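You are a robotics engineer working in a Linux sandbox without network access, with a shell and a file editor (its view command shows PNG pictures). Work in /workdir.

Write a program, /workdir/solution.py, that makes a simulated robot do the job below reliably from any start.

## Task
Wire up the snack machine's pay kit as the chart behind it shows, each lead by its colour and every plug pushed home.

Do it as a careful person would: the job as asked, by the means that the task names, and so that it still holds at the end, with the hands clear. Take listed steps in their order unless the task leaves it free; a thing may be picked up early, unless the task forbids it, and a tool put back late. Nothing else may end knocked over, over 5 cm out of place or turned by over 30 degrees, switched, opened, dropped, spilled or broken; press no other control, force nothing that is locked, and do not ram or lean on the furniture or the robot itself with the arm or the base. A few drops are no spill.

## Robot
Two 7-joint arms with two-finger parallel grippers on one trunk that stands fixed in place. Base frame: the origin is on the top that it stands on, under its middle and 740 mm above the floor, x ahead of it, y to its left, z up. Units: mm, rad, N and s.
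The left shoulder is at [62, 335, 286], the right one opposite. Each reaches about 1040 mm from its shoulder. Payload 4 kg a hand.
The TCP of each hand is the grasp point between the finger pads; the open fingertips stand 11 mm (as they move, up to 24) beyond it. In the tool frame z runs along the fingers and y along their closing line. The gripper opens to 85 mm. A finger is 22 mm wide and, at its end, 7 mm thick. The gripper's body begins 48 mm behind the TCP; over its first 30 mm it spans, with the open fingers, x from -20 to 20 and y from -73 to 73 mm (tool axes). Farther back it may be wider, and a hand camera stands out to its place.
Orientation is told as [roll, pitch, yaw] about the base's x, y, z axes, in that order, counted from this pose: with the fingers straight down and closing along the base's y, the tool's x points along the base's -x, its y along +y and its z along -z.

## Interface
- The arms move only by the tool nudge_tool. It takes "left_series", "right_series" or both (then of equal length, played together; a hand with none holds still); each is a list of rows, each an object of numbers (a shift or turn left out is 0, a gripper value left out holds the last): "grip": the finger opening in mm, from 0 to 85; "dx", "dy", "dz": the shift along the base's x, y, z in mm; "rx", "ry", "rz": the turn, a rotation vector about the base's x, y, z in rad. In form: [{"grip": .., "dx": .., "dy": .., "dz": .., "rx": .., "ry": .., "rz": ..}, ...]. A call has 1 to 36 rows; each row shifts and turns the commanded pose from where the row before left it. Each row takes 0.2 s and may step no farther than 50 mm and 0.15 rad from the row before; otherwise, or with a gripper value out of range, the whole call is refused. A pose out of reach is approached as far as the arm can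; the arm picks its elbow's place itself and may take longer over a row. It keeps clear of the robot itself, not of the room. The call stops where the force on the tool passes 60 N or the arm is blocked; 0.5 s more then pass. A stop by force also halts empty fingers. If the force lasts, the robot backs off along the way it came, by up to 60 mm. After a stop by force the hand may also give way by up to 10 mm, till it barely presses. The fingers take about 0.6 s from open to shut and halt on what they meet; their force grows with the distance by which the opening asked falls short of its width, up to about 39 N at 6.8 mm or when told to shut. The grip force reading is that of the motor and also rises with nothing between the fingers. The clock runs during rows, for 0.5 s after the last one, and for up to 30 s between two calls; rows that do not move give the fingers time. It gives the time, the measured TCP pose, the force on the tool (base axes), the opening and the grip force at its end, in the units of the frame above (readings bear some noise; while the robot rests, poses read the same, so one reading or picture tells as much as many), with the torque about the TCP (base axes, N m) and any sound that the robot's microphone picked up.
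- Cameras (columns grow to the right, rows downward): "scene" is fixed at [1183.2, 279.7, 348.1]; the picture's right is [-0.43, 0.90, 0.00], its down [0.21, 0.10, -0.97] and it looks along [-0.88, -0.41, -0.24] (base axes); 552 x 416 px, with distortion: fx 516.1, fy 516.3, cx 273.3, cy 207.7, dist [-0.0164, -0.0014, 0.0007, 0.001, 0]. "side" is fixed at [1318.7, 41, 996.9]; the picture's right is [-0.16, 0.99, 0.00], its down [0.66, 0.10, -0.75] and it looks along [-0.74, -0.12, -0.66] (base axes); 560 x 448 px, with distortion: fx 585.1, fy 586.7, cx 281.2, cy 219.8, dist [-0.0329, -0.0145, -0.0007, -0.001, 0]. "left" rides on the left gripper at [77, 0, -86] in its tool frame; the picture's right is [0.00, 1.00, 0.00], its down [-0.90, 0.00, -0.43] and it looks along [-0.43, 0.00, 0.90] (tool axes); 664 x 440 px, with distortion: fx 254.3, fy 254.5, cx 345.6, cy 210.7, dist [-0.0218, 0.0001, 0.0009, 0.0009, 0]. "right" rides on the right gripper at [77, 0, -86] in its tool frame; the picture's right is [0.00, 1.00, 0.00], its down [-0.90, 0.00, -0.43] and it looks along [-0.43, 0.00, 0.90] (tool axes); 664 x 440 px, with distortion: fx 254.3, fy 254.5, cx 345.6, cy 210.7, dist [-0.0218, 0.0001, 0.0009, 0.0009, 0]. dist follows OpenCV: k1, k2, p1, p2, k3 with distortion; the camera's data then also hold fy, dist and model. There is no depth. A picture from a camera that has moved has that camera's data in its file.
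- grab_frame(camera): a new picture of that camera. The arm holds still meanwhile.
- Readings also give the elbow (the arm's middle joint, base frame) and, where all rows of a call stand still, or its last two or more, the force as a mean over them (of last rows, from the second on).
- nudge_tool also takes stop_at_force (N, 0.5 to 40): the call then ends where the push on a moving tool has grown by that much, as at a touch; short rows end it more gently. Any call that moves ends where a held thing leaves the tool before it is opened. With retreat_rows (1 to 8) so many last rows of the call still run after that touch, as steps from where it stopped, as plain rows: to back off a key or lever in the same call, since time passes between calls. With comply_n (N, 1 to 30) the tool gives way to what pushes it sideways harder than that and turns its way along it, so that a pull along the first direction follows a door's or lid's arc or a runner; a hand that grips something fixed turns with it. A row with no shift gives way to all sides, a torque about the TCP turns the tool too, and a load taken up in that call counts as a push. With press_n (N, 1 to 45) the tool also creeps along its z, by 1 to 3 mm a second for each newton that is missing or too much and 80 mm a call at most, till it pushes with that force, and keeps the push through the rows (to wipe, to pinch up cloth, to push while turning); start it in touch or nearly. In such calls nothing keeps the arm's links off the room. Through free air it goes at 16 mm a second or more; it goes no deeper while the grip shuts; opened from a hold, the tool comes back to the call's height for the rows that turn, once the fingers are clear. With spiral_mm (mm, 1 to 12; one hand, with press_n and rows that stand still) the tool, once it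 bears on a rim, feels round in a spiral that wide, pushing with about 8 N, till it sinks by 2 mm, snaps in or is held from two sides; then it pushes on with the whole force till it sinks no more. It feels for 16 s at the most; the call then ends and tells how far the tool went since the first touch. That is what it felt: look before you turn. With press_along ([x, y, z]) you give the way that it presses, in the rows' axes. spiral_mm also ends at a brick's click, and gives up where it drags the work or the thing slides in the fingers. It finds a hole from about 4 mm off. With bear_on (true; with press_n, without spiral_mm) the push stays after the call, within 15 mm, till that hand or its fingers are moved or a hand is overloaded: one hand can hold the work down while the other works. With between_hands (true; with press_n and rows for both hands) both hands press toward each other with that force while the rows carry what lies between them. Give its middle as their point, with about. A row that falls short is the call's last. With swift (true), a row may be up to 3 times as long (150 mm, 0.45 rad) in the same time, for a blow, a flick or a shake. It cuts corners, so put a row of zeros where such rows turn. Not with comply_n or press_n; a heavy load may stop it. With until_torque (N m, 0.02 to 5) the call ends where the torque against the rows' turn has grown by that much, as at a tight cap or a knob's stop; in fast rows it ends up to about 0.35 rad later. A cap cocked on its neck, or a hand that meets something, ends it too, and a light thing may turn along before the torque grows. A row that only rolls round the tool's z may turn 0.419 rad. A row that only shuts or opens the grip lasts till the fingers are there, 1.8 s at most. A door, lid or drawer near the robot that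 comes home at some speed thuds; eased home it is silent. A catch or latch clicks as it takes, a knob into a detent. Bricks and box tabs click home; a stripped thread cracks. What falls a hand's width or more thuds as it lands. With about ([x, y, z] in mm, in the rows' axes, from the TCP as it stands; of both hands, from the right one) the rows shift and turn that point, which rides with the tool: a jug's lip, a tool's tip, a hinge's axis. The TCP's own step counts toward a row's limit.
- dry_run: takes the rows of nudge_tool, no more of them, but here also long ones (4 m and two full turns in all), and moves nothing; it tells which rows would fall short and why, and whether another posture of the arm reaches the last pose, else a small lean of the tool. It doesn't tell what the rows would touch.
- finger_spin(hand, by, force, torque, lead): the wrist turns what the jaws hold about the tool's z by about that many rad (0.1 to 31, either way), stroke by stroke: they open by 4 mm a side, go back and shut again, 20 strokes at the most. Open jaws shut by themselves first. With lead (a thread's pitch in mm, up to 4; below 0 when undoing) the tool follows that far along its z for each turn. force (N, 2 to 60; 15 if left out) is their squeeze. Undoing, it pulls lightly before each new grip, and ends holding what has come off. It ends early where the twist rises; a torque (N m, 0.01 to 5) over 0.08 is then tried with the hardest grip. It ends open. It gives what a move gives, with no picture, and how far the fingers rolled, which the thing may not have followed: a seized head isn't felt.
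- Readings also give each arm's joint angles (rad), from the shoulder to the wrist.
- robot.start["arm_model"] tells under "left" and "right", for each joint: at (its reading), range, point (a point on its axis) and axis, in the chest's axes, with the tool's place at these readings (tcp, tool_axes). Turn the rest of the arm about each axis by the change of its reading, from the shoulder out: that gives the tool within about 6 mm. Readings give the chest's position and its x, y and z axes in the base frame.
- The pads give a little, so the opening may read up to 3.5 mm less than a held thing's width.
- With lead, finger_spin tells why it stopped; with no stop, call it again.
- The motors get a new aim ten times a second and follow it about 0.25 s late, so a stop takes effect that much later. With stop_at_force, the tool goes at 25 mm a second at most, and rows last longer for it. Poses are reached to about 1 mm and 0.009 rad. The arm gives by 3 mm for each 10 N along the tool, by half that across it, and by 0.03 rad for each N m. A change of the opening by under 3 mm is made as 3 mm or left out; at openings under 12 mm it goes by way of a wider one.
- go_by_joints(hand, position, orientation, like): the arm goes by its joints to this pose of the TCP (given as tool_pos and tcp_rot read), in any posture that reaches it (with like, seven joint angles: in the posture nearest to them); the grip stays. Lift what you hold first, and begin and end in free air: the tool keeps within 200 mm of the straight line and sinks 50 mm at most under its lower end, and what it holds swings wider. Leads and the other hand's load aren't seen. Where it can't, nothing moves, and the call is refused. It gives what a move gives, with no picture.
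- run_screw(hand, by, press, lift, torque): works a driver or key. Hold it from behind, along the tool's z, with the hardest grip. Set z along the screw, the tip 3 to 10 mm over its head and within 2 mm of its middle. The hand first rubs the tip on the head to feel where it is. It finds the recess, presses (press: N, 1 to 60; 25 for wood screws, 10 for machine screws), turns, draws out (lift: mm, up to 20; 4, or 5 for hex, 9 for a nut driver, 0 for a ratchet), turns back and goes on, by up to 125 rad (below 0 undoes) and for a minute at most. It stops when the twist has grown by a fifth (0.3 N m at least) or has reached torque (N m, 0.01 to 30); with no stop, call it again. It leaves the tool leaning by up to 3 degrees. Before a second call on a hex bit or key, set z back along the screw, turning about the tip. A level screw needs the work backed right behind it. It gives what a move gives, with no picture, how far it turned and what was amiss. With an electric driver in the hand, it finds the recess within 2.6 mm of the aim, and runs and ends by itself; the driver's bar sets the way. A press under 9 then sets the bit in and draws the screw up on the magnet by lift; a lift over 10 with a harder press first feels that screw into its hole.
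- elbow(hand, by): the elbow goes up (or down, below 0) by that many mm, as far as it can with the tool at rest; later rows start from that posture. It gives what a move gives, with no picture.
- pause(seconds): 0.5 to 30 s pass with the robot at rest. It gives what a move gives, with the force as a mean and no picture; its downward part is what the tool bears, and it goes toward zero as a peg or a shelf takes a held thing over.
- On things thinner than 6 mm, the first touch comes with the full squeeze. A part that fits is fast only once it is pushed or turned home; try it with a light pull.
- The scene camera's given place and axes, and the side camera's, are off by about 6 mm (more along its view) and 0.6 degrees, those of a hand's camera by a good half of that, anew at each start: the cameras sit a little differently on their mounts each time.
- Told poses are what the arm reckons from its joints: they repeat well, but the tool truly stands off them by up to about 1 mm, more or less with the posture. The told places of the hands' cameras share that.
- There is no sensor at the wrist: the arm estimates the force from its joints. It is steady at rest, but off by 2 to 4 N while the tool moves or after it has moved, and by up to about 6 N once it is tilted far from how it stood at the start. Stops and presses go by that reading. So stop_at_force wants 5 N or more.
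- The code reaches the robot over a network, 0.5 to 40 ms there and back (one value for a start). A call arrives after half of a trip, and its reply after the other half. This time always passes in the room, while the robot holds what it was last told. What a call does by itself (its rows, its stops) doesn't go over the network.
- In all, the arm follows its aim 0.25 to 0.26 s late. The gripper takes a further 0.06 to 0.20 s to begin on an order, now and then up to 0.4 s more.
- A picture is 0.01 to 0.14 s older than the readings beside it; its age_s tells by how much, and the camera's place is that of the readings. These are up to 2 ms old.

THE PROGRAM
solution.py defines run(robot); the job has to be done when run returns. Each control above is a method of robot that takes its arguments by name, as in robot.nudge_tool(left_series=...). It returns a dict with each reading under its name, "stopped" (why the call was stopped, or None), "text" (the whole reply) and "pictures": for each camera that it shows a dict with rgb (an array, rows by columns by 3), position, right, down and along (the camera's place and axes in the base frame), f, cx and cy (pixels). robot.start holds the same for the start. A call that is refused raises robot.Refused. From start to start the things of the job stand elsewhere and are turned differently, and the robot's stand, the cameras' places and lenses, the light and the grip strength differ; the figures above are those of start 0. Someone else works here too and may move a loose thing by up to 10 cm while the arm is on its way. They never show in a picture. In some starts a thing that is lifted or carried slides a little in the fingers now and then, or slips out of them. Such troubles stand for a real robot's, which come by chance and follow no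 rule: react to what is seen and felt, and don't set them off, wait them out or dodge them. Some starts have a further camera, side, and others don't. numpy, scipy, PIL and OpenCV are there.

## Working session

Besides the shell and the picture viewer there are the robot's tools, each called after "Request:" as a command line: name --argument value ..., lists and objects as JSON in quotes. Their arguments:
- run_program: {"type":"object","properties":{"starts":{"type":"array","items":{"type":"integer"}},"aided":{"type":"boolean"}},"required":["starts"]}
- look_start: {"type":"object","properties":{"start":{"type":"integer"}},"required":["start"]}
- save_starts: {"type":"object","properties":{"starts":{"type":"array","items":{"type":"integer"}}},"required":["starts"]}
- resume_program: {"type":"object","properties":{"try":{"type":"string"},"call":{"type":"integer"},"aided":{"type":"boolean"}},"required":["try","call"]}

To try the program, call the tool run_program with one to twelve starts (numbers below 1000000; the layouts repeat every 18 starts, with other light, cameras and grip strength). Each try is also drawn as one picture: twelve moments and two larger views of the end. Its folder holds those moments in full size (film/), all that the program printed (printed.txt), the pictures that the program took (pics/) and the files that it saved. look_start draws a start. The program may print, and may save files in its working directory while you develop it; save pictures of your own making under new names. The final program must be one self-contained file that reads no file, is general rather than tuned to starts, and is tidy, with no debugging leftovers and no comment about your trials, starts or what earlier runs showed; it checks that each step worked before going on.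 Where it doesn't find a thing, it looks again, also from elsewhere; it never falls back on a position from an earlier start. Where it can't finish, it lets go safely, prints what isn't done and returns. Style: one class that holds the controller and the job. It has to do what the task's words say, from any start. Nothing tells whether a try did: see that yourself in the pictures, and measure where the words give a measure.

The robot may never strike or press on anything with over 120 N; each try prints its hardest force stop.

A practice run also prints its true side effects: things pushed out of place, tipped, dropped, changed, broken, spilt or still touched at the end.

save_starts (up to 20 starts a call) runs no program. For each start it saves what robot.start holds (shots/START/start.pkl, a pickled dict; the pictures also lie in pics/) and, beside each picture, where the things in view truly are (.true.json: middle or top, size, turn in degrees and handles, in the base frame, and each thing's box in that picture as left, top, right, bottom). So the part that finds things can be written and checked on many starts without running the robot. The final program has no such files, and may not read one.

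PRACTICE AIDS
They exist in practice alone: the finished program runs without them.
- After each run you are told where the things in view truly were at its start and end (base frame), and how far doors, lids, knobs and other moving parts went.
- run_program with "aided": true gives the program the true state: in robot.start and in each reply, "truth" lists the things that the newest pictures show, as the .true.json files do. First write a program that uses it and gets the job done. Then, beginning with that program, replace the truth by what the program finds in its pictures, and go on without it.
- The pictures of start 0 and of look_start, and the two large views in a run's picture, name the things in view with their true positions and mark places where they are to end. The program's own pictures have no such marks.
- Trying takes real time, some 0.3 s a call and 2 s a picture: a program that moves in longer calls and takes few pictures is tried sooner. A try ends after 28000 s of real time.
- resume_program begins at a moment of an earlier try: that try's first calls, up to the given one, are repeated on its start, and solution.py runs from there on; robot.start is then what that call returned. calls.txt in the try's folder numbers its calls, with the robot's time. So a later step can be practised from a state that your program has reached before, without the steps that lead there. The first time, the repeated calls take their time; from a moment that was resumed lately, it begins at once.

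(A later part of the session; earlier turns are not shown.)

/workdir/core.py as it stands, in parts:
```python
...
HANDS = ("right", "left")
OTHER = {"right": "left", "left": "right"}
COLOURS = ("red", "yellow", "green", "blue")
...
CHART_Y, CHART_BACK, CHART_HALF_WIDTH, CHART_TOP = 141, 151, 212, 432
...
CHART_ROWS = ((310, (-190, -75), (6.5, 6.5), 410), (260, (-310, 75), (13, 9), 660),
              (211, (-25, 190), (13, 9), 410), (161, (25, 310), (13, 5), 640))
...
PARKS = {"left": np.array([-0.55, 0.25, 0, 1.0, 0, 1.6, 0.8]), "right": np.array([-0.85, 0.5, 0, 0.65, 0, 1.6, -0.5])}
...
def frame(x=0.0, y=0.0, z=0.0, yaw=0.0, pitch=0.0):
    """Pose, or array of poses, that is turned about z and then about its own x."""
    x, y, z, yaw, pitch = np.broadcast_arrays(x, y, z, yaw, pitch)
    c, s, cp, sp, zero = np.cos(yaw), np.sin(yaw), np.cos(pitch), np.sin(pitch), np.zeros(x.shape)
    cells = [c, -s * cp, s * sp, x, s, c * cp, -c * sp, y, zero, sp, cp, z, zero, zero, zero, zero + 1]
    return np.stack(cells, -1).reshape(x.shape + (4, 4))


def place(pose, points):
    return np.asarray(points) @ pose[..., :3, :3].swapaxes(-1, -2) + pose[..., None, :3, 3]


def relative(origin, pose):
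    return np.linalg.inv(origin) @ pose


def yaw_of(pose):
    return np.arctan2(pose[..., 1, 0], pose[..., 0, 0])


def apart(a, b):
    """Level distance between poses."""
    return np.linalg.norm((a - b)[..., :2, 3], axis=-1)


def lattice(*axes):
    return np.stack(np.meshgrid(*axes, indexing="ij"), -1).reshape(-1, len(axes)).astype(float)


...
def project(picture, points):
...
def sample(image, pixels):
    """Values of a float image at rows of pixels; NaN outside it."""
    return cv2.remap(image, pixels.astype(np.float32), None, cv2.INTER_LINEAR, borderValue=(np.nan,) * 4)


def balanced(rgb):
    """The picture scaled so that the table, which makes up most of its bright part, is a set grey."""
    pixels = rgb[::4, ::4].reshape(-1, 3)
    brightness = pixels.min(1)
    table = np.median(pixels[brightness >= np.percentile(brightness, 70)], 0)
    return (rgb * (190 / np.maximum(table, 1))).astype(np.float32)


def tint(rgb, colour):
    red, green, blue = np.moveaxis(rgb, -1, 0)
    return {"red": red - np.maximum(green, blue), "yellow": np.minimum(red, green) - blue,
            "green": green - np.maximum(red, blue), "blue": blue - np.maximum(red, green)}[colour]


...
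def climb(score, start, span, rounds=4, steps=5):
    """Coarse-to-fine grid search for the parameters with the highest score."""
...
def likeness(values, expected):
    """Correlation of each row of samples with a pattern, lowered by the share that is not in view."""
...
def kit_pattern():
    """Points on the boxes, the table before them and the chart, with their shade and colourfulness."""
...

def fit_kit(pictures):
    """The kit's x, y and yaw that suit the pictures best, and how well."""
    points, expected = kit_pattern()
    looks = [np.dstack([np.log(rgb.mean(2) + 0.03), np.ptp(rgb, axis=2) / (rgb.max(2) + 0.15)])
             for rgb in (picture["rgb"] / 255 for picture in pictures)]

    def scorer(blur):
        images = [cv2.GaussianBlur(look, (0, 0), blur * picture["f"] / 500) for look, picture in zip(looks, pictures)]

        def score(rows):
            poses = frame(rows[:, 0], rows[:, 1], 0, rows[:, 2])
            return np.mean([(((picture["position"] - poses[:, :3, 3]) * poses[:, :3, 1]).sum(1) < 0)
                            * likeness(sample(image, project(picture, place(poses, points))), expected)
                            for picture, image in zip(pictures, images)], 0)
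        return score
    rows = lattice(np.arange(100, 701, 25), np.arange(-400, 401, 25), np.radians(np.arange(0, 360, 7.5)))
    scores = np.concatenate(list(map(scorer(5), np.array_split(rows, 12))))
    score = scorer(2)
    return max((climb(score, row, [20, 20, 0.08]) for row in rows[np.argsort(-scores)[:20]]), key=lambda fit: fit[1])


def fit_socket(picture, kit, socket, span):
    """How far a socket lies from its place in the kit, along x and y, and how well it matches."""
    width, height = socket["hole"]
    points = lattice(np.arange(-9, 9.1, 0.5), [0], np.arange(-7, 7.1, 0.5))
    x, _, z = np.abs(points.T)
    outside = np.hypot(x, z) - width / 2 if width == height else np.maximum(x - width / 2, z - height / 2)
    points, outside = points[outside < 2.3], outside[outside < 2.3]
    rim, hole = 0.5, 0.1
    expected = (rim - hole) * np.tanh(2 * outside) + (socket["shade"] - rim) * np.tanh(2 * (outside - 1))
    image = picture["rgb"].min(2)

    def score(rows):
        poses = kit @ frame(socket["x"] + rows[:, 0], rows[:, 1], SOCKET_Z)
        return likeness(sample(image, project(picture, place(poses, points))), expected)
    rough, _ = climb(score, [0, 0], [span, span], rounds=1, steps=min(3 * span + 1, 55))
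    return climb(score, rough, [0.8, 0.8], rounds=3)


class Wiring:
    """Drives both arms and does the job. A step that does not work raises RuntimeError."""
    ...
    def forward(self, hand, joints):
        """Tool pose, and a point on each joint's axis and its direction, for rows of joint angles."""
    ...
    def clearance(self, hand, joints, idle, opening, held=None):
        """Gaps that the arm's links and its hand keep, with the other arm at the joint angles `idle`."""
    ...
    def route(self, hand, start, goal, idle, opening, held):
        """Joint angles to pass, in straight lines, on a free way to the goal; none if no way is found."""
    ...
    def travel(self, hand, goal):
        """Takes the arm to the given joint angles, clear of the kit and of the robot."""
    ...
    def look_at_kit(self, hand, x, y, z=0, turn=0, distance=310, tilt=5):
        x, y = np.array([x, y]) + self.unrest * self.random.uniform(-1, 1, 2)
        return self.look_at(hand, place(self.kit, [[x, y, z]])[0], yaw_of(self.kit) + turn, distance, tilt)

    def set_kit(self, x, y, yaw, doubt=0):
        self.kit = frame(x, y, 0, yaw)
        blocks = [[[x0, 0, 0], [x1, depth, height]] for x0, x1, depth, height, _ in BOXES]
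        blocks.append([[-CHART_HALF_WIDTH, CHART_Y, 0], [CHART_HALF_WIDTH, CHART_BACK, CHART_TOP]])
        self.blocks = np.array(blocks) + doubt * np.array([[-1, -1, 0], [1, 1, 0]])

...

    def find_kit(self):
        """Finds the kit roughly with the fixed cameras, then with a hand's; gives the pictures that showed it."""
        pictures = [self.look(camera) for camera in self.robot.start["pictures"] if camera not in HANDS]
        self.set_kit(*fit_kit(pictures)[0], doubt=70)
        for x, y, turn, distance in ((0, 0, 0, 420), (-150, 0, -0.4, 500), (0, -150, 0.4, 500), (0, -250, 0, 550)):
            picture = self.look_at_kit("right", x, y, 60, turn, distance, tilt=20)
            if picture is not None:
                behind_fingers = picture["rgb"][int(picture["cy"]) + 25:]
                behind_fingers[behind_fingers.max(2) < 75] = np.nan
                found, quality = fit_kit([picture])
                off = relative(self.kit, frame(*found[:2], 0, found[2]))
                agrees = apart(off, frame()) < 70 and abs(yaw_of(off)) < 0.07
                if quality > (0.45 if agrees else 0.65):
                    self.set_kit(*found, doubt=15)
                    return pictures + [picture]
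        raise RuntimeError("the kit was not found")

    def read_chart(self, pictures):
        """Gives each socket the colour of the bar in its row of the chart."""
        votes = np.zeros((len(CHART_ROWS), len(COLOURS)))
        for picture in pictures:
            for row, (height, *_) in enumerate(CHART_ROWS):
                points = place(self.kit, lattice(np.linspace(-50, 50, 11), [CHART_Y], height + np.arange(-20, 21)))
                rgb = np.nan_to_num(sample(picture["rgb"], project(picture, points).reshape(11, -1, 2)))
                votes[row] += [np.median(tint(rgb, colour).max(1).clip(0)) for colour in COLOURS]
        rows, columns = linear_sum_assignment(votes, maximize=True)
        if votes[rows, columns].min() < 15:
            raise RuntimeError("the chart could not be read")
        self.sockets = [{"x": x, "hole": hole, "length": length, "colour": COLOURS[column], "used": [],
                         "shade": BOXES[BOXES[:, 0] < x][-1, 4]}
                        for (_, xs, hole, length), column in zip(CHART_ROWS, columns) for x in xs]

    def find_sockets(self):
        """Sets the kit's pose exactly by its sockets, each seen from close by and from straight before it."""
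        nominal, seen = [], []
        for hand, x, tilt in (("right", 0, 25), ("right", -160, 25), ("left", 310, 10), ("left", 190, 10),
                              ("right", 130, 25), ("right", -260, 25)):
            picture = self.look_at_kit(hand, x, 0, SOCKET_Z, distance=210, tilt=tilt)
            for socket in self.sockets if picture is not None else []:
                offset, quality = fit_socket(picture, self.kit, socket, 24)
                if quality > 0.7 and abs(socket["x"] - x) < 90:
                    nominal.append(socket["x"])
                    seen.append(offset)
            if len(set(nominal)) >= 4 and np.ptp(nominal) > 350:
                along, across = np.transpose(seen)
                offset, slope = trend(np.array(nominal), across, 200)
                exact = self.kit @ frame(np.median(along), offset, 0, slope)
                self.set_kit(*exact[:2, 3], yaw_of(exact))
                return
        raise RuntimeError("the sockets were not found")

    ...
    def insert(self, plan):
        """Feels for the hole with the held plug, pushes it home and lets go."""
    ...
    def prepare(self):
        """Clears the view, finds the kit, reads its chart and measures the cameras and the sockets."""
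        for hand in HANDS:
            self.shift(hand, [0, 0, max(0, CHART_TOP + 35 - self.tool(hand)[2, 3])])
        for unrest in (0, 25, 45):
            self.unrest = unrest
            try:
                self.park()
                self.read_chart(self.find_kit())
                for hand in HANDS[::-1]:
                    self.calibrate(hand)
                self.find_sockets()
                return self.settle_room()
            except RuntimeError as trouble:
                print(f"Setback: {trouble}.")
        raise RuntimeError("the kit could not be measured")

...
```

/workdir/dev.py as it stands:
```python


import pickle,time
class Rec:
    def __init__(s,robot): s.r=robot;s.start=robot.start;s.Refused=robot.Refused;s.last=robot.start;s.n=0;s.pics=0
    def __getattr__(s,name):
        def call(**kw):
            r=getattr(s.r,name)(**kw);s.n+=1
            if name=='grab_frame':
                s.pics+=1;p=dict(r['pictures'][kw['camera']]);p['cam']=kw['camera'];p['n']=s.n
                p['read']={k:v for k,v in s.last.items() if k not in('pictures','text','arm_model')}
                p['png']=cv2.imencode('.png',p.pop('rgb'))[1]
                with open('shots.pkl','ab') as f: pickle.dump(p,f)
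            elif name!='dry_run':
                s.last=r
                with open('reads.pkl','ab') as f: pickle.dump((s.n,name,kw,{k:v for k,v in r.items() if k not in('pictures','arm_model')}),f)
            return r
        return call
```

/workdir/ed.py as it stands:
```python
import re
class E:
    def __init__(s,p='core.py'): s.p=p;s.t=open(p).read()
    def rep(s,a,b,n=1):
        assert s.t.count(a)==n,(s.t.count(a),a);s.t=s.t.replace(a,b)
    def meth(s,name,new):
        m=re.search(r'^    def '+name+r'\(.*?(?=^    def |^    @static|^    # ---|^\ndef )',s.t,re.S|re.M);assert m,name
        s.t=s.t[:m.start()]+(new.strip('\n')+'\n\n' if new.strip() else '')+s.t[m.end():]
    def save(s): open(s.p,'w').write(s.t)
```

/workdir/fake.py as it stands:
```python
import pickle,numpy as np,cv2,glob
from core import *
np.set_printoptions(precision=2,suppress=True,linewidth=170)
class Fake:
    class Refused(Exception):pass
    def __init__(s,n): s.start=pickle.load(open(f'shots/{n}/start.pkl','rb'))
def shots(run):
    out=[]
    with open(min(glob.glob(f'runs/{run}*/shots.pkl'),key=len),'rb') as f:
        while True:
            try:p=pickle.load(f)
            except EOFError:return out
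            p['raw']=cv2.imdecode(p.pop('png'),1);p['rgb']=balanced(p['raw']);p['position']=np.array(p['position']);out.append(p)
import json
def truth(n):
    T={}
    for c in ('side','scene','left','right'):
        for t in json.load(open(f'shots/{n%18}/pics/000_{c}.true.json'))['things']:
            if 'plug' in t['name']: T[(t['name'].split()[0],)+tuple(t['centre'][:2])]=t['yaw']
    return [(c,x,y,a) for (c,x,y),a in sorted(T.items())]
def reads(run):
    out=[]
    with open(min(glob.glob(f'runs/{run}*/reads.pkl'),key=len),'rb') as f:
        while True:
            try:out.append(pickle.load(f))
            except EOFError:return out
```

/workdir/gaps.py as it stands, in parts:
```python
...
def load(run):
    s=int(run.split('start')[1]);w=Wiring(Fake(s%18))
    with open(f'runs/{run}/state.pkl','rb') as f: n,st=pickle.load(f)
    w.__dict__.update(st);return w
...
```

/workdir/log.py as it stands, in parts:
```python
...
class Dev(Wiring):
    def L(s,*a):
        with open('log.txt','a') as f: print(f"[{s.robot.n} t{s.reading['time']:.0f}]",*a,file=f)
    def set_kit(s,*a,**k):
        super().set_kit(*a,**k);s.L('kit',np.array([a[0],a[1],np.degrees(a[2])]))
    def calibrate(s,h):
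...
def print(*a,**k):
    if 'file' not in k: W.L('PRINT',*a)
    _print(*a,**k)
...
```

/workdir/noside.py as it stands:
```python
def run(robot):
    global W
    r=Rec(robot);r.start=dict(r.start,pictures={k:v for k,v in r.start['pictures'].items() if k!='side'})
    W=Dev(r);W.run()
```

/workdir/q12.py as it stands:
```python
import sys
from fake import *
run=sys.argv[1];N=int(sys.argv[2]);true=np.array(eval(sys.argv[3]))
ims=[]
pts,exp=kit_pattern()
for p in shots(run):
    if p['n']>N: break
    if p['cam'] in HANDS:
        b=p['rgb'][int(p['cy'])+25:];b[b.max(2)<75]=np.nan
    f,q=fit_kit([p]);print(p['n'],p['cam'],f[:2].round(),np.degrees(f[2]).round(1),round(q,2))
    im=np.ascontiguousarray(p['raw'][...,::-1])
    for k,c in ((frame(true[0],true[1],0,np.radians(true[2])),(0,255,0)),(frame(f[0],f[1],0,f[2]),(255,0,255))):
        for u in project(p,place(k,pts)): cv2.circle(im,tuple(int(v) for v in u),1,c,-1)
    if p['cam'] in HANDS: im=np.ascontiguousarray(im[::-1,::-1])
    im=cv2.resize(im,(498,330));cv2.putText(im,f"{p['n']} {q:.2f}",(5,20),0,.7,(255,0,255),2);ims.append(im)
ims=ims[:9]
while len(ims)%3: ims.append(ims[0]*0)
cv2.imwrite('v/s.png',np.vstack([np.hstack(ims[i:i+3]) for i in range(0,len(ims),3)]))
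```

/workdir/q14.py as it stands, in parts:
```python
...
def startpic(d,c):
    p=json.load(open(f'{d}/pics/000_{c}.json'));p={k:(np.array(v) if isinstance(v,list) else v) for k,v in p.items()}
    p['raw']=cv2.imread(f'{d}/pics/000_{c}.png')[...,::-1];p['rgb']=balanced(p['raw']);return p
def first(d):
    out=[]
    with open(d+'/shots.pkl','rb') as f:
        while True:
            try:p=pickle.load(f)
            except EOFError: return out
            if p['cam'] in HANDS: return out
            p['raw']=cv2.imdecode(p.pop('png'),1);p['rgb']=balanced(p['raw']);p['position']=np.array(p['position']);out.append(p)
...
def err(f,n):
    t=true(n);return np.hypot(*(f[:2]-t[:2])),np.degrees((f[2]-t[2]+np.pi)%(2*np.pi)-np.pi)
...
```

```bash
cd /workdir && cat > q16.py <<'E'
from q14 import *
out=pickle.load(open('q14.pkl','rb'))
for keys in (('sscene','pscene','sside','pside'),('sscene','pscene')):
    E=[]
    for d,n,R in out:
        k=max([k for k in keys if k in R],key=lambda k:R[k][1]);E.append((*err(R[k][0],n),R[k][1]))
    E=np.abs(E);print(keys,np.sort(E[:,0])[-6:],np.sort(E[:,1])[-6:],np.sort(E[:,2])[:6])
def hand(d):
    with open(d+'/shots.pkl','rb') as f:
        while True:
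            p=pickle.load(f)
            if p['cam'] in HANDS:
                p['raw']=cv2.imdecode(p.pop('png'),1);p['rgb']=balanced(p['raw']);p['position']=np.array(p['position']);return p
def one(a):
    d,n,R=a;p=hand(d);b=p['rgb'][int(p['cy'])+25:];b[b.max(2)<75]=np.nan
    f,q=fit_kit([p]);kit=frame(*f[:2],0,f[2])
    V={}
    for name,picture in [('h',p)]+[('p'+x['cam'],x) for x in first(d)]+[('s'+c,startpic(d,c)) for c in ('scene','side')]:
        votes=np.zeros((4,4))
        for row,(height,*_) in enumerate(CHART_ROWS):
            points = place(kit, lattice(np.linspace(-50, 50, 11), [CHART_Y], height + np.arange(-20, 21)))
            rgb = np.nan_to_num(sample(picture["rgb"], project(picture, points).reshape(11, -1, 2)))
            votes[row] += [np.median(tint(rgb, colour).max(1).clip(0)) for colour in COLOURS]
        V[name]=votes
    return d,n,f,q,V
if __name__=='__main__':
    with Pool(2) as P: res=P.map(one,out)
    pickle.dump(res,open('q16.pkl','wb'))
    print('hand q',np.sort([r[3] for r in res])[:15],np.median([r[3] for r in res]))
    print('hand err',np.sort([err(r[2],r[1])[0] for r in res])[-10:])
    for d,n,f,q,V in res:
        m=np.max(list(V.values()),0);m2=np.max([v for k,v in V.items() if 'side' not in k],0)
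        off=lambda m:(m-np.diag(np.diag(m))).max()
        if np.diag(m2).min()<50 or off(m)>25: print(d,round(q,2),np.diag(m),round(off(m)),'|',np.diag(m2),round(off(m2)),'|',np.diag(V['h']))
E
OMP_NUM_THREADS=1 timeout 570 python3 q16.py
```

```text
('sscene', 'pscene', 'sside', 'pside') [24.77 25.01 25.72 28.27 41.08 55.31] [1.11 1.11 1.24 1.24 2.29 3.13] [0.77 0.78 0.78 0.8  0.82 0.83]
('sscene', 'pscene') [30.65 32.03 41.08 53.2  55.31 73.24] [1.83 2.08 2.29 2.45 3.13 4.39] [0.7  0.7  0.71 0.71 0.71 0.74]
hand q [0.61 0.62 0.63 0.67 0.7  0.7  0.7  0.71 0.71 0.71 0.71 0.72 0.72 0.72 0.72] 0.7538763819485764
hand err [12.05 12.37 12.61 12.89 13.21 13.28 14.23 15.39 15.81 15.99]
runs/032_start36 0.76 [ 91.68 115.12  41.96  62.69] 24 | [ 91.68 115.12  41.96  62.69] 24 | [  0.   115.12  41.96  62.69]
runs/032_start38 0.79 [ 94.42 121.83  45.45  64.95] 24 | [ 89.04 121.83  45.45  64.95] 24 | [  1.17 121.83  45.45  64.95]
runs/032_start39 0.79 [ 96.41 121.05  42.76  65.48] 26 | [ 94.33 121.05  42.76  65.48] 26 | [  0.   121.05  42.76  65.48]
runs/036_start41 0.61 [101.72 116.3   42.38  64.01] 28 | [101.72 116.3   42.38  64.01] 28 | [101.72 116.3   42.38  64.01]
runs/032_start42 0.75 [ 86.53 132.16  47.44  66.77] 29 | [ 86.53 132.16  47.44  66.77] 29 | [  0.   132.16  47.44  66.77]
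runs/032_start45 0.78 [ 92.35 116.51  43.45  65.85] 26 | [ 83.8  116.51  43.45  65.85] 26 | [  0.   116.51  43.45  65.85]
runs/032_start46 0.72 [ 97.33 123.26  43.46  65.05] 26 | [ 97.33 123.26  43.46  65.05] 26 | [  1.51 123.26  43.46  65.05]
runs/032_start61 0.71 [ 95.77 123.81  45.01  63.81] 28 | [ 95.77 123.81  45.01  63.81] 28 | [  0.   123.81  45.01  63.81]
runs/032_start62 0.74 [ 95.47 120.39  44.99  67.7 ] 26 | [ 86.64 120.39  44.99  67.7 ] 26 | [  3.29 120.39  44.99  67.7 ]
runs/032_start69 0.74 [ 89.59 121.6   43.06  64.  ] 25 | [ 71.21 121.6   43.06  64.  ] 25 | [  0.   121.6   43.06  64.  ]
runs/032_start70 0.77 [ 83.23 120.5   43.8   68.16] 27 | [ 79.55 120.5   43.8   68.16] 27 | [  3.65 120.5   43.8   68.16]
runs/032_start71 0.76 [ 99.2  119.78  44.16  64.58] 26 | [ 95.98 119.78  44.16  64.58] 26 | [  0.   119.78  44.16  64.58]
runs/036_start72 0.75 [ 83.13 119.76  44.8   64.12] 23 | [ 83.13 119.76  44.8   64.12] 23 | [  0.   119.76  44.8   64.12]
runs/036_start77 0.7 [ 94.71 127.29  47.76  68.27] 28 | [ 94.71 127.29  47.76  68.27] 28 | [  4.85 127.29  47.76  68.27]
runs/036_start78 0.73 [105.37 115.22  41.49  62.21] 26 | [105.37 115.22  41.49  62.21] 26 | [105.37 115.22  41.49  62.21]
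runs/036_start79 0.76 [ 94.76 116.47  42.39  62.5 ] 25 | [ 94.76 116.47  42.39  62.5 ] 25 | [  0.   116.47  42.39  62.5 ]
runs/036_start80 0.62 [106.61 121.71  44.54  66.12] 26 | [106.61 121.71  44.54  66.12] 26 | [106.61 121.71  44.54  62.43]
runs/036_start82 0.75 [ 91.78 121.32  42.72  59.7 ] 27 | [ 91.78 121.32  42.72  59.7 ] 27 | [  0.   121.32  42.72  59.7 ]
runs/036_start83 0.77 [ 96.06 126.39  44.31  61.64] 33 | [ 96.06 126.39  44.31  61.64] 27 | [  0.   126.39  44.31  61.64]
runs/036_start86 0.78 [ 89.94 129.05  45.54  70.74] 29 | [ 89.94 129.05  45.54  70.74] 29 | [  0.   129.05  45.54  70.74]
runs/036_start87 0.74 [ 99.46 116.84  41.6   55.48] 26 | [ 99.46 116.84  41.6   55.48] 26 | [  3.   116.84  41.6   55.48]
runs/036_start88 0.73 [ 97.27 119.94  44.67  61.22] 28 | [ 97.27 119.94  44.67  61.22] 28 | [  0.   119.94  44.67  61.22]
runs/036_start89 0.75 [ 85.55 117.49  42.64  59.5 ] 25 | [ 85.55 117.49  42.64  59.5 ] 25 | [  0.   117.49  42.64  59.5 ]
runs/040_start101 0.77 [ 85.54 122.05  40.87  59.16] 27 | [ 85.54 122.05  40.87  59.16] 27 | [  0.   122.05  40.87  59.16]
runs/040_start104 0.79 [ 92.72 116.57  40.45  59.36] 25 | [ 83.39 116.57  40.45  59.36] 25 | [  0.   116.57  40.45  59.36]
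runs/040_start105 0.73 [ 79.56 128.89  47.21  66.35] 27 | [ 79.56 128.89  47.21  66.35] 27 | [  0.   128.89  47.21  66.35]
runs/040_start106 0.76 [ 18.65 119.09  43.45  68.07] 91 | [ 18.65 119.09  43.45  68.07] 91 | [  0.   119.09  43.45  68.07]
runs/040_start107 0.76 [ 92.15 117.68  41.17  61.45] 24 | [ 88.87 117.68  41.17  61.45] 24 | [  0.   117.68  41.17  61.45]
runs/040_start123 0.74 [ 98.21 107.2   40.67  57.8 ] 24 | [ 98.21 106.96  40.67  56.83] 23 | [  0.   103.46  38.29  56.83]
runs/040_start141 0.74 [ 96.69 128.08  47.36  69.66] 27 | [ 69.83 128.08  47.36  69.66] 27 | [  0.   128.08  47.36  69.66]
runs/040_start93 0.78 [102.91 120.35  44.03  65.2 ] 25 | [102.91 120.35  44.03  65.2 ] 25 | [  0.   120.35  43.95  63.35]
runs/040_start95 0.7 [109.23 125.12  46.4   65.97] 27 | [109.23 125.12  46.4   65.97] 27 | [109.23 125.12  46.4   65.97]
runs/040_start96 0.78 [ 94.44 112.75  40.61  58.  ] 24 | [ 94.44 112.75  40.61  58.  ] 24 | [  0.   112.75  40.61  58.  ]
runs/040_start97 0.75 [ 87.55 118.05  43.87  64.5 ] 25 | [ 87.55 118.05  43.87  64.5 ] 25 | [  0.   118.05  43.87  64.5 ]
runs/040_start98 0.74 [ 91.97 118.31  44.23  64.78] 26 | [ 91.97 118.31  44.23  64.78] 26 | [  3.53 118.31  44.23  64.78]
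runs/041_start108 0.79 [ 63.79 117.38  43.06  62.16] 25 | [ 62.33 117.38  43.06  62.16] 25 | [  0.   117.38  43.06  62.16]
runs/041_start109 0.8 [ 90.52 124.83  45.51  63.46] 25 | [ 90.52 124.83  45.51  63.46] 25 | [  0.   124.83  45.51  63.46]
runs/041_start110 0.79 [115.5  128.61  47.21  61.78] 31 | [115.5  128.61  47.21  61.78] 31 | [  0.   117.36  42.07  61.78]
runs/041_start112 0.8 [ 96.54 118.42  43.14  64.03] 25 | [ 96.54 118.42  43.14  64.03] 25 | [  0.   118.42  43.14  64.03]
runs/041_start113 0.75 [ 88.81 113.64  41.91  62.68] 25 | [ 88.81 113.64  41.91  62.68] 25 | [  0.   113.64  41.91  62.68]
runs/041_start116 0.73 [ 99.2  129.71  47.6   68.72] 27 | [ 99.2  129.71  47.6   68.72] 27 | [  0.   129.71  47.6   68.72]
runs/041_start117 0.75 [ 83.22 119.89  43.1   63.03] 26 | [ 64.07 119.89  43.1   63.03] 26 | [  3.13 119.89  43.1   63.03]
runs/041_start118 0.78 [ 93.12 118.2   41.51  60.53] 26 | [ 93.12 118.2   41.51  60.53] 26 | [  0.   118.2   41.51  60.53]
runs/041_start120 0.77 [ 95.33 125.65  45.33  63.47] 27 | [ 77.77 125.65  45.33  63.47] 27 | [  0.   125.65  45.33  63.47]
runs/041_start121 0.71 [ 89.75 116.38  45.64  68.96] 24 | [ 89.75 116.38  45.64  68.96] 24 | [  0.   116.38  45.64  68.96]
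runs/041_start124 0.78 [ 80.93 118.5   42.25  57.27] 56 | [ 80.93 118.5   42.25  57.27] 26 | [  0.   118.5   42.25  57.27]
runs/041_start159 0.76 [ 85.12 124.23  45.27  65.62] 26 | [ 70.81 124.23  45.27  65.62] 26 | [  0.   124.23  45.27  65.62]
runs/043_start111 0.79 [106.5  123.11  44.85  63.9 ] 25 | [106.5  123.11  44.85  63.9 ] 25 | [ 92.47 123.11  44.85  61.89]
runs/043_start115 0.74 [101.77 122.16  43.66  65.02] 27 | [101.77 122.16  43.66  65.02] 27 | [  0.   122.16  43.66  65.02]
runs/043_start119 0.75 [100.03 116.7   45.    58.94] 25 | [100.03 116.7   45.    58.94] 25 | [  0.   116.7   42.07  58.94]
runs/043_start125 0.75 [100.9  125.59  45.26  66.27] 27 | [ 89.03 125.59  45.26  66.27] 27 | [  0.   125.59  45.26  66.27]
runs/043_start131 0.7 [ 94.44 122.19  44.51  66.53] 26 | [ 94.44 122.19  44.51  66.53] 26 | [  0.   122.19  44.51  66.53]
runs/043_start134 0.75 [ 93.69 125.94  45.89  67.14] 26 | [ 93.69 125.94  45.89  67.14] 26 | [  0.   125.94  45.89  67.14]
runs/043_start142 0.78 [ 77.41 114.29  39.93  56.13] 27 | [ 77.41 114.29  39.93  56.13] 25 | [  0.   114.29  39.93  56.13]
runs/043_start143 0.76 [ 98.02 125.82  46.33  70.58] 26 | [ 98.02 125.82  46.33  70.58] 26 | [  0.   125.82  46.33  70.58]
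runs/043_start149 0.72 [ 85.34 125.79  45.98  67.87] 31 | [ 85.34 125.79  45.98  67.87] 31 | [  4.63 125.79  45.98  67.87]
runs/043_start177 0.76 [100.66 130.63  47.92  70.48] 28 | [ 96.64 130.63  47.92  70.48] 28 | [  2.42 130.63  47.92  70.48]
runs/043_start195 0.73 [ 89.53 120.75  42.97  68.21] 28 | [ 89.53 120.75  42.97  68.21] 28 | [  0.   120.75  42.97  68.21]
runs/043_start213 0.75 [ 90.96 118.72  42.23  56.27] 28 | [ 90.96 118.72  42.23  56.27] 28 | [  2.02 118.72  42.23  56.27]
runs/044_start221 0.74 [ 90.08 122.44  44.19  64.36] 26 | [ 90.08 122.44  44.19  64.36] 26 | [  0.   122.44  44.19  64.36]
runs/044_start222 0.73 [ 99.68 125.2   44.71  61.89] 27 | [ 99.32 125.2   44.71  61.89] 27 | [  3.28 125.2   44.71  61.89]
runs/044_start223 0.72 [ 78.73 110.94  39.85  59.32] 23 | [ 78.73 110.94  39.85  59.32] 23 | [  1.73 110.94  39.85  59.32]
runs/044_start224 0.71 [88.61 97.93 41.8  65.53] 24 | [88.61 97.93 41.8  65.53] 24 | [ 0.   91.67 41.8  65.53]
runs/044_start231 0.76 [ 89.69 120.66  42.33  62.99] 27 | [ 89.69 120.66  42.33  62.99] 26 | [  0.   120.66  42.33  62.99]
runs/044_start232 0.79 [ 94.19 105.68  39.48  58.86] 25 | [ 94.19 105.68  39.48  58.86] 25 | [  0.   105.68  37.3   55.99]
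runs/044_start233 0.76 [ 91.82 123.39  44.27  63.24] 27 | [ 91.82 123.39  44.27  63.24] 27 | [  0.   123.39  44.27  63.24]
runs/044_start239 0.76 [ 88.78 124.96  45.63  67.54] 26 | [ 88.78 124.96  45.63  67.54] 26 | [  0.51 124.96  45.63  67.54]
runs/044_start249 0.76 [ 85.77 112.01  41.29  59.57] 24 | [ 85.77 112.01  41.29  59.57] 24 | [  2.71 112.01  41.29  59.57]
runs/044_start250 0.75 [100.3  123.2   45.12  64.1 ] 26 | [100.3  123.2   45.12  64.1 ] 26 | [  3.02 123.2   45.12  63.82]
runs/044_start251 0.73 [ 95.61 122.37  43.81  67.81] 26 | [ 95.61 122.37  43.81  67.81] 26 | [  0.   122.37  43.81  67.81]
runs/044_start267 0.74 [100.99 118.62  43.34  60.49] 25 | [100.99 118.62  43.34  60.49] 25 | [  0.   118.62  43.34  60.49]
runs/045_start252 0.73 [112.86 127.69  47.65  73.33] 27 | [112.86 127.69  47.65  73.33] 27 | [112.86 127.69  47.65  73.33]
runs/045_start253 0.8 [ 94.64 115.44  43.    61.08] 25 | [ 94.48 115.44  43.    61.08] 25 | [  0.   115.44  43.    61.08]
runs/045_start254 0.74 [ 77.62 120.71  44.43  65.78] 27 | [ 73.99 120.71  44.43  65.78] 27 | [  0.   120.71  44.43  65.78]
runs/045_start255 0.77 [ 96.89 113.47  40.55  62.07] 25 | [ 96.89 113.47  40.55  62.07] 25 | [  0.   113.47  40.41  59.07]
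runs/045_start256 0.8 [ 98.53 115.65  41.84  62.28] 25 | [ 93.29 115.65  41.78  62.28] 25 | [  0.   115.65  41.78  62.28]
runs/045_start261 0.78 [ 93.95 133.79  48.68  71.36] 29 | [ 93.95 133.79  48.68  71.36] 29 | [  0.   133.79  48.68  71.36]
runs/045_start262 0.72 [101.77 117.25  40.92  62.  ] 27 | [101.77 117.25  40.92  62.  ] 27 | [101.77 117.25  40.92  62.  ]
runs/045_start263 0.76 [ 92.01 120.22  46.7   67.28] 25 | [ 92.01 120.22  46.7   67.28] 25 | [  0.   120.22  46.7   67.28]
runs/045_start264 0.73 [ 91.02 118.01  45.69  67.16] 27 | [ 91.02 118.01  45.69  67.16] 27 | [  0.   118.01  45.69  67.16]
runs/045_start265 0.79 [ 96.42 133.35  48.56  71.97] 28 | [ 92.59 133.35  48.56  71.97] 28 | [  0.   133.35  48.56  71.97]
runs/045_start266 0.79 [ 92.14 128.95  47.88  70.82] 27 | [ 78.02 128.95  47.88  70.82] 27 | [  0.   128.95  47.88  70.82]
runs/045_start285 0.67 [ 80.59 109.49  41.89  62.57] 25 | [ 53.96 109.49  41.89  62.57] 25 | [ 33.22 109.49  41.89  62.57]
runs/046_start270 0.77 [102.85 119.94  43.19  61.15] 25 | [ 98.8  119.94  43.19  61.15] 25 | [  3.99 119.94  43.19  61.15]
runs/046_start271 0.79 [ 99.02 123.35  44.05  71.29] 27 | [ 99.02 123.35  44.05  71.29] 27 | [  0.   123.35  44.05  71.29]
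runs/046_start272 0.74 [ 93.61 127.7   46.95  64.85] 27 | [ 93.61 127.7   46.95  64.85] 27 | [  0.04 127.7   46.95  64.85]
runs/046_start273 0.74 [91.49 99.69 42.92 66.55] 23 | [91.49 99.69 42.92 66.55] 23 | [ 0.    2.38 42.92 66.55]
runs/046_start274 0.75 [ 94.75 127.17  46.09  65.42] 30 | [ 89.91 127.17  46.09  65.42] 30 | [  5.19 127.17  46.09  65.42]
runs/046_start275 0.71 [100.61 122.7   45.58  66.89] 27 | [100.61 122.7   45.58  66.89] 27 | [100.61 122.7   45.58  66.89]
runs/046_start279 0.78 [ 93.28 126.24  46.72  65.65] 27 | [ 93.28 126.24  46.72  65.65] 27 | [  0.   126.24  46.72  65.65]
runs/046_start280 0.63 [ 96.84 111.13  42.03  59.39] 25 | [ 87.34 101.02  39.65  56.75] 25 | [ 0.    0.    0.   54.02]
runs/046_start281 0.79 [ 89.55 132.17  46.77  70.02] 28 | [ 89.55 132.17  46.77  70.02] 28 | [  3.   132.17  46.77  70.02]
runs/046_start283 0.75 [101.36 124.48  45.08  65.21] 25 | [101.36 124.48  45.08  65.21] 25 | [  0.   124.48  45.08  65.21]
runs/046_start284 0.72 [ 97.28 109.84  44.29  65.77] 23 | [ 97.28 109.84  44.29  65.77] 23 | [ 0.   42.08 44.29 65.77]
runs/046_start286 0.74 [102.41 112.72  44.13  63.07] 26 | [ 96.48 109.    44.13  63.07] 23 | [ 0.   73.5  44.13 63.07]
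```

```bash
cd /workdir && python3 q12.py 043_start131 18 '(452,178,45)'
```

```text
11 scene [525. 184.] 40.6 0.71
12 side [438. 175.] 45.0 0.87
15 right [458. 185.] 47.2 0.7
```

View /workdir/v/s.png

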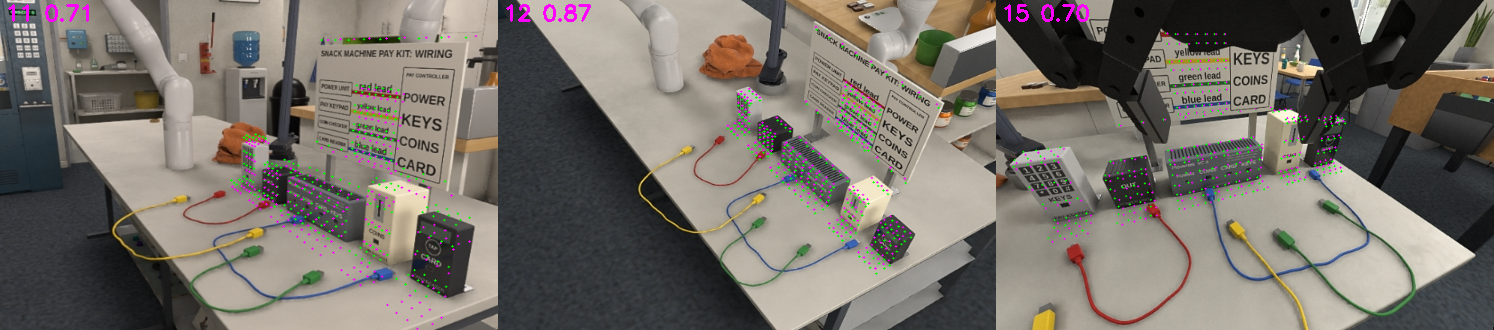

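```bash
cd /workdir && python3 - <<'E'
from ed import *
import re
e=E()
a=e.t.index('def fit_kit(pictures):');b=e.t.index('def fit_socket(')
e.t=e.t[:a]+'''def sight_kit(picture):
    """The picture together with the kit's pose that suits it best, and the quality of that fit."""
    (points, expected), rgb = kit_pattern(), picture["rgb"] / 255
    look = np.dstack([np.log(rgb.mean(2) + 0.03), np.ptp(rgb, axis=2) / (rgb.max(2) + 0.15)])

    def scorer(blur):
        image = cv2.GaussianBlur(look, (0, 0), blur * picture["f"] / 500)

        def score(rows):
            poses = frame(rows[:, 0], rows[:, 1], 0, rows[:, 2])
            faces = ((picture["position"] - poses[:, :3, 3]) * poses[:, :3, 1]).sum(1) < 0
            return faces * likeness(sample(image, project(picture, place(poses, points))), expected)
        return score
    rows = lattice(np.arange(100, 701, 25), np.arange(-400, 401, 25), np.radians(np.arange(0, 360, 7.5)))
    scores = np.concatenate(list(map(scorer(5), np.array_split(rows, 12))))
    fits = [climb(scorer(2), row, [20, 20, 0.08]) for row in rows[np.argsort(-scores)[:20]]]
    (x, y, yaw), quality = max(fits, key=lambda fit: fit[1])
    return dict(picture, kit=frame(x, y, 0, yaw), quality=quality)


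def agree(kit, other):
    """Whether two rough poses of the kit can stand for the same one."""
    return apart(kit, other) < 80 and abs(yaw_of(relative(kit, other))) < 0.09


'''+e.t[b:]
e.meth('park','''
    def park(self, inward=0):
        for hand in HANDS:
            self.travel(hand, PARKS[hand] + np.eye(7)[0] * inward)
''')
e.rep('''    def set_kit(self, x, y, yaw, doubt=0):
        self.kit = frame(x, y, 0, yaw)
''','''    def set_kit(self, pose, doubt=0):
        self.kit = pose
''')
e.meth('find_kit','''
    def overviews(self):
        """Sightings of the kit by the fixed cameras. The arms may hide it, so they stand in more than one place."""
        cameras = [camera for camera in self.robot.start["pictures"] if camera not in HANDS]
        views = [sight_kit(self.look(camera)) for camera in cameras]
        for inward in (0, 0.4, -0.3):
            self.park(inward)
            views += [sight_kit(self.look(camera)) for camera in cameras]
            if max(view["quality"] for view in views) > 0.69:
                break
        self.park()
        return views

    def find_kit(self):
        """Finds the kit roughly with the fixed cameras, then with a hand's; gives the sightings that showed it."""
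        views = self.overviews()
        self.set_kit(max(views, key=lambda view: view["quality"])["kit"], doubt=70)
        for x, y, turn, distance in ((0, 0, 0, 420), (-150, 0, -0.4, 500), (0, -150, 0.4, 500), (0, -250, 0, 550)):
            picture = self.look_at_kit("right", x, y, 60, turn, distance, tilt=20)
            if picture is not None:
                behind_fingers = picture["rgb"][int(picture["cy"]) + 25:]
                behind_fingers[behind_fingers.max(2) < 75] = np.nan
                close = sight_kit(picture)
                if close["quality"] > (0.45 if agree(close["kit"], self.kit) else 0.65):
                    self.set_kit(close["kit"], doubt=15)
                    return [view for view in views + [close] if agree(view["kit"], self.kit)]
        raise RuntimeError("the kit was not found")
''')
e.rep('''    def read_chart(self, pictures):''','''    def read_chart(self, views):''')
e.rep('''        for picture in pictures:
            for row, (height, *_) in enumerate(CHART_ROWS):
                points = place(self.kit, lattice(np.linspace(-50, 50, 11), [CHART_Y], height + np.arange(-20, 21)))
                rgb = np.nan_to_num(sample(picture["rgb"], project(picture, points).reshape(11, -1, 2)))
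''','''        for view in views:
            for row, (height, *_) in enumerate(CHART_ROWS):
                points = place(view["kit"], lattice(np.linspace(-50, 50, 11), [CHART_Y], height + np.arange(-20, 21)))
                rgb = np.nan_to_num(sample(view["rgb"], project(view, points).reshape(11, -1, 2)))
''')
e.rep('''                exact = self.kit @ frame(np.median(along), offset, 0, slope)
                self.set_kit(*exact[:2, 3], yaw_of(exact))
                return
''','''                return self.set_kit(self.kit @ frame(np.median(along), offset, 0, slope))
''')
e.rep('''                self.park()
                self.read_chart(self.find_kit())
''','''                self.read_chart(self.find_kit())
''')
e.rep('"""Clears the view, finds the kit, reads its chart and measures the cameras and the sockets."""','"""Lifts the hands, finds the kit, reads its chart and measures the cameras and the sockets."""')
e.save()
l=E('log.py')
l.rep("super().set_kit(*a,**k);s.L('kit',np.array([a[0],a[1],np.degrees(a[2])]))","""super().set_kit(*a,**k);s.L('kit',np.array([*s.kit[:2,3],np.degrees(yaw_of(s.kit))]))
    def overviews(s):
        v=super().overviews();s.L('VIEWS',*['%.0f,%.0f,%.0f:%.2f'%(*p['kit'][:2,3],np.degrees(yaw_of(p['kit'])),p['quality']) for p in v]);return v""")
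l.save()
E
grep -n "set_kit\|fit_kit" *.py | grep -v "^core\|^solution" | cut -c1-150; awk 'length>120' core.py; cat exp.py; cat lg.py | head -30
python3 - <<'E'
import sys;sys.path.insert(0,'/workdir')
import os;os.chdir('/workdir')
from fake import *
for n in (0,5,7):
    w=Wiring(Fake(n))
    for i in (0,.4,-.3):
        for h in HANDS:
            j=PARKS[h]+np.eye(7)[0]*i
            print(n,i,h,w.forward(h,j)[0][:3,3],w.clearance(h,j[None],PARKS[OTHER[h]]+np.eye(7)[0]*i,85), len(w.route(h,PARKS[h],j,PARKS[OTHER[h]],85,None)))
E
```

```text
e19.py:27:e.rep('''                found, quality = fit_kit([picture])
e19.py:29:''','''                found, quality = fit_kit([picture])
e4.py:68:e.rep("self.set_kit(*found, doubt=8)","self.set_kit(*found, doubt=15)")
e7.py:4:                found, quality = fit_kit([picture])
e7.py:8:                found, quality = fit_kit([picture])
exp1.py:4:    w=Wiring(robot);w.set_kit(451.24,174.1,np.radians(44.27));h='left';out=[]
kq.py:19:        f,q=fit_kit(P);o.append(f'{q:.2f} ({f[0]-true[0]:.0f},{f[1]-true[1]:.0f},{np.degrees(f[2])-45:.1f})')
ks.py:10:        t=time.time();f,q=fit_kit([startpic(s,c) for c in cams]);o.append(f'{q:.2f} ({f[0]-true(s)[0]:.0f},{f[1]-true(s)[1]:.0f},{np.degrees(
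kv.py:4:    p=masked([p for p in first(run,5) if p['cam'] in HANDS][0]);f,q=fit_kit([p]);pts,ex=kit_pattern()
log.py:9:    def set_kit(s,*a,**k):
log.py:10:        super().set_kit(*a,**k);s.L('kit',np.array([*s.kit[:2,3],np.degrees(yaw_of(s.kit))]))
plantest.py:8:    w.set_kit(*kits[s]);w.sockets=[{"x":x,"hole":h,"colour":c,"length":L,"used":[],"shade":BOXES[BOXES[:,0]<x][-1,4]} for (_,xs,h,L),c i
q12.py:10:    f,q=fit_kit([p]);print(p['n'],p['cam'],f[:2].round(),np.degrees(f[2]).round(1),round(q,2))
q14.py:22:        R['p'+p['cam']]=fit_kit([p])+(p['position'],)
q14.py:25:            p=startpic(d,c);R['s'+c]=fit_kit([p])+(p['position'],)
q16.py:16:    f,q=fit_kit([p]);kit=frame(*f[:2],0,f[2])
t3.py:2:w=Wiring(Fake(7));K=frame(451.24,174.1,0,np.radians(44.27))@frame(0,4.1,0,np.radians(.77));print(K[:2,3]);w.set_kit(*K[:2,3],yaw_of(K))
t4.py:3:w.set_kit(309.91,53.39,np.radians(44.36));w.sockets=[{"x":x,"hole":h,"colour":c,"shade": BOXES[BOXES[:, 0] < x][-1, 4]} for (_,xs,h),c in zip(
t4.py:5:    f=fit_kit([p]);print(p['n'],p['cam'],f[0]*[1,1,57.3],round(f[1],2),[(s['x'],)+tuple(np.r_[fit_socket(p,w.kit,s,22)].round(1).tolist()) for
t5.py:11:        f,q=fit_kit(P);f[2]=np.degrees(f[2]);d=(f-T);a=np.radians(T[2]);o+=f'  {name} {d[0]*np.cos(a)+d[1]*np.sin(a):5.0f}{-d[0]*np.sin(a)+d[
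t6.py:7:    w=Wiring(Fake(0));w.set_kit(K[0],K[1],np.radians(K[2]))
top.py:6:    w=Wiring(Fake(s));w.set_kit(*kits[s]);p=dict(w.robot.start['pictures']['side']);p['position']=np.array(p['position'])
why.py:15:    w=Wiring(Fake(0));w.set_kit(310,40,np.pi/4)
def run(robot):
    Dev.prepare=lambda s:None
    revive(robot).run()
import sys,glob,re
"""compact view of a run's log"""
V=len(sys.argv)>2
for d in sorted(glob.glob(f'runs/{sys.argv[1]}')):
    print('==',d);o=''
    for l in open(d+'/log.txt'):
        m=re.match(r'\[(\d+) t(\d+)\] +(\S+) ?(.*)',l.rstrip());n,t,k,r=m.groups();r=re.sub(r' +',' ',r).replace('[ ','[').replace(' ]',']')
        if k=='survey': o+=f'\n{n} sv{r[0]}/{r.count("q")}'
        elif k=='PLAN': o+=' '+r.replace(',7.2','').replace('plug_in ','')
        elif k=='inhand': o+=' ih'+r.split(' w')[0] if V else ''
        elif k=='socket': o+=' so'+r.split(' ',1)[1] if V else ''
        elif k=='aim': o+=' aim'+r.split(',')[1]
        elif k=='nudge':
            m=re.match(r"\{(.*?)\} \((.*?)\) \[(.*?)\] (\S+) ?(.*)",r);p=m[2].split(',')
            o+=' '+('SP' if 'spiral' in m[1] else 'P'+m[1].split(': ')[1] if 'press' in m[1] else f'N@{n}')+f":{p[1]}"+('' if m[4]=='None' else '!'+m[4])+(' <'+m[5][-32:]+'>' if m[5] else '')
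        elif k in('kit','cal'): o+=f' {k}{r}'
        else: o+=f' {k}@{n} {r}'
    print(o)
0 0 right [ 461.66 -785.1   497.59] (array([57.73]), array([32.36])) 1
0 0 left [479.68 585.55 496.25] (array([82.94]), array([30.34])) 1
0 0.4 right [ 607.14 -592.81  497.59] (array([34.16]), array([32.36])) 1
0 0.4 left [546.11 401.98 496.25] (array([75.68]), array([30.34])) 1
0 -0.3 right [ 309.26 -883.45  497.59] (array([82.49]), array([32.36])) 1
0 -0.3 left [385.39 698.12 496.25] (array([91.58]), array([30.34])) 1
5 0 right [ 461.43 -785.17  497.34] (array([57.67]), array([32.11])) 1
5 0 left [479.7  585.61 496.12] (array([82.95]), array([30.2])) 1
5 0.4 right [ 606.97 -592.96  497.34] (array([34.08]), array([32.11])) 1
5 0.4 left [546.16 402.02 496.12] (array([75.7]), array([30.2])) 1
5 -0.3 right [ 309.03 -883.45  497.34] (array([82.43]), array([32.11])) 1
5 -0.3 left [385.4  698.19 496.12] (array([91.59]), array([30.2])) 1
7 0 right [ 461.46 -784.79  497.44] (array([57.73]), array([32.22])) 1
7 0 left [479.71 585.89 496.22] (array([83.05]), array([30.3])) 1
7 0.4 right [ 606.91 -592.55  497.44] (array([34.16]), array([32.22])) 1
7 0.4 left [546.19 402.26 496.22] (array([75.79]), array([30.3])) 1
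7 -0.3 right [ 309.1  -883.11  497.44] (array([82.49]), array([32.22])) 1
7 -0.3 left [385.37 698.5  496.22] (array([91.7]), array([30.3])) 1
```

```bash
cd /workdir && cp core.py core_047.py && cat core.py dev.py log.py noside.py > solution.py && python3 -c "import solution"
```

```text
(no output)
```

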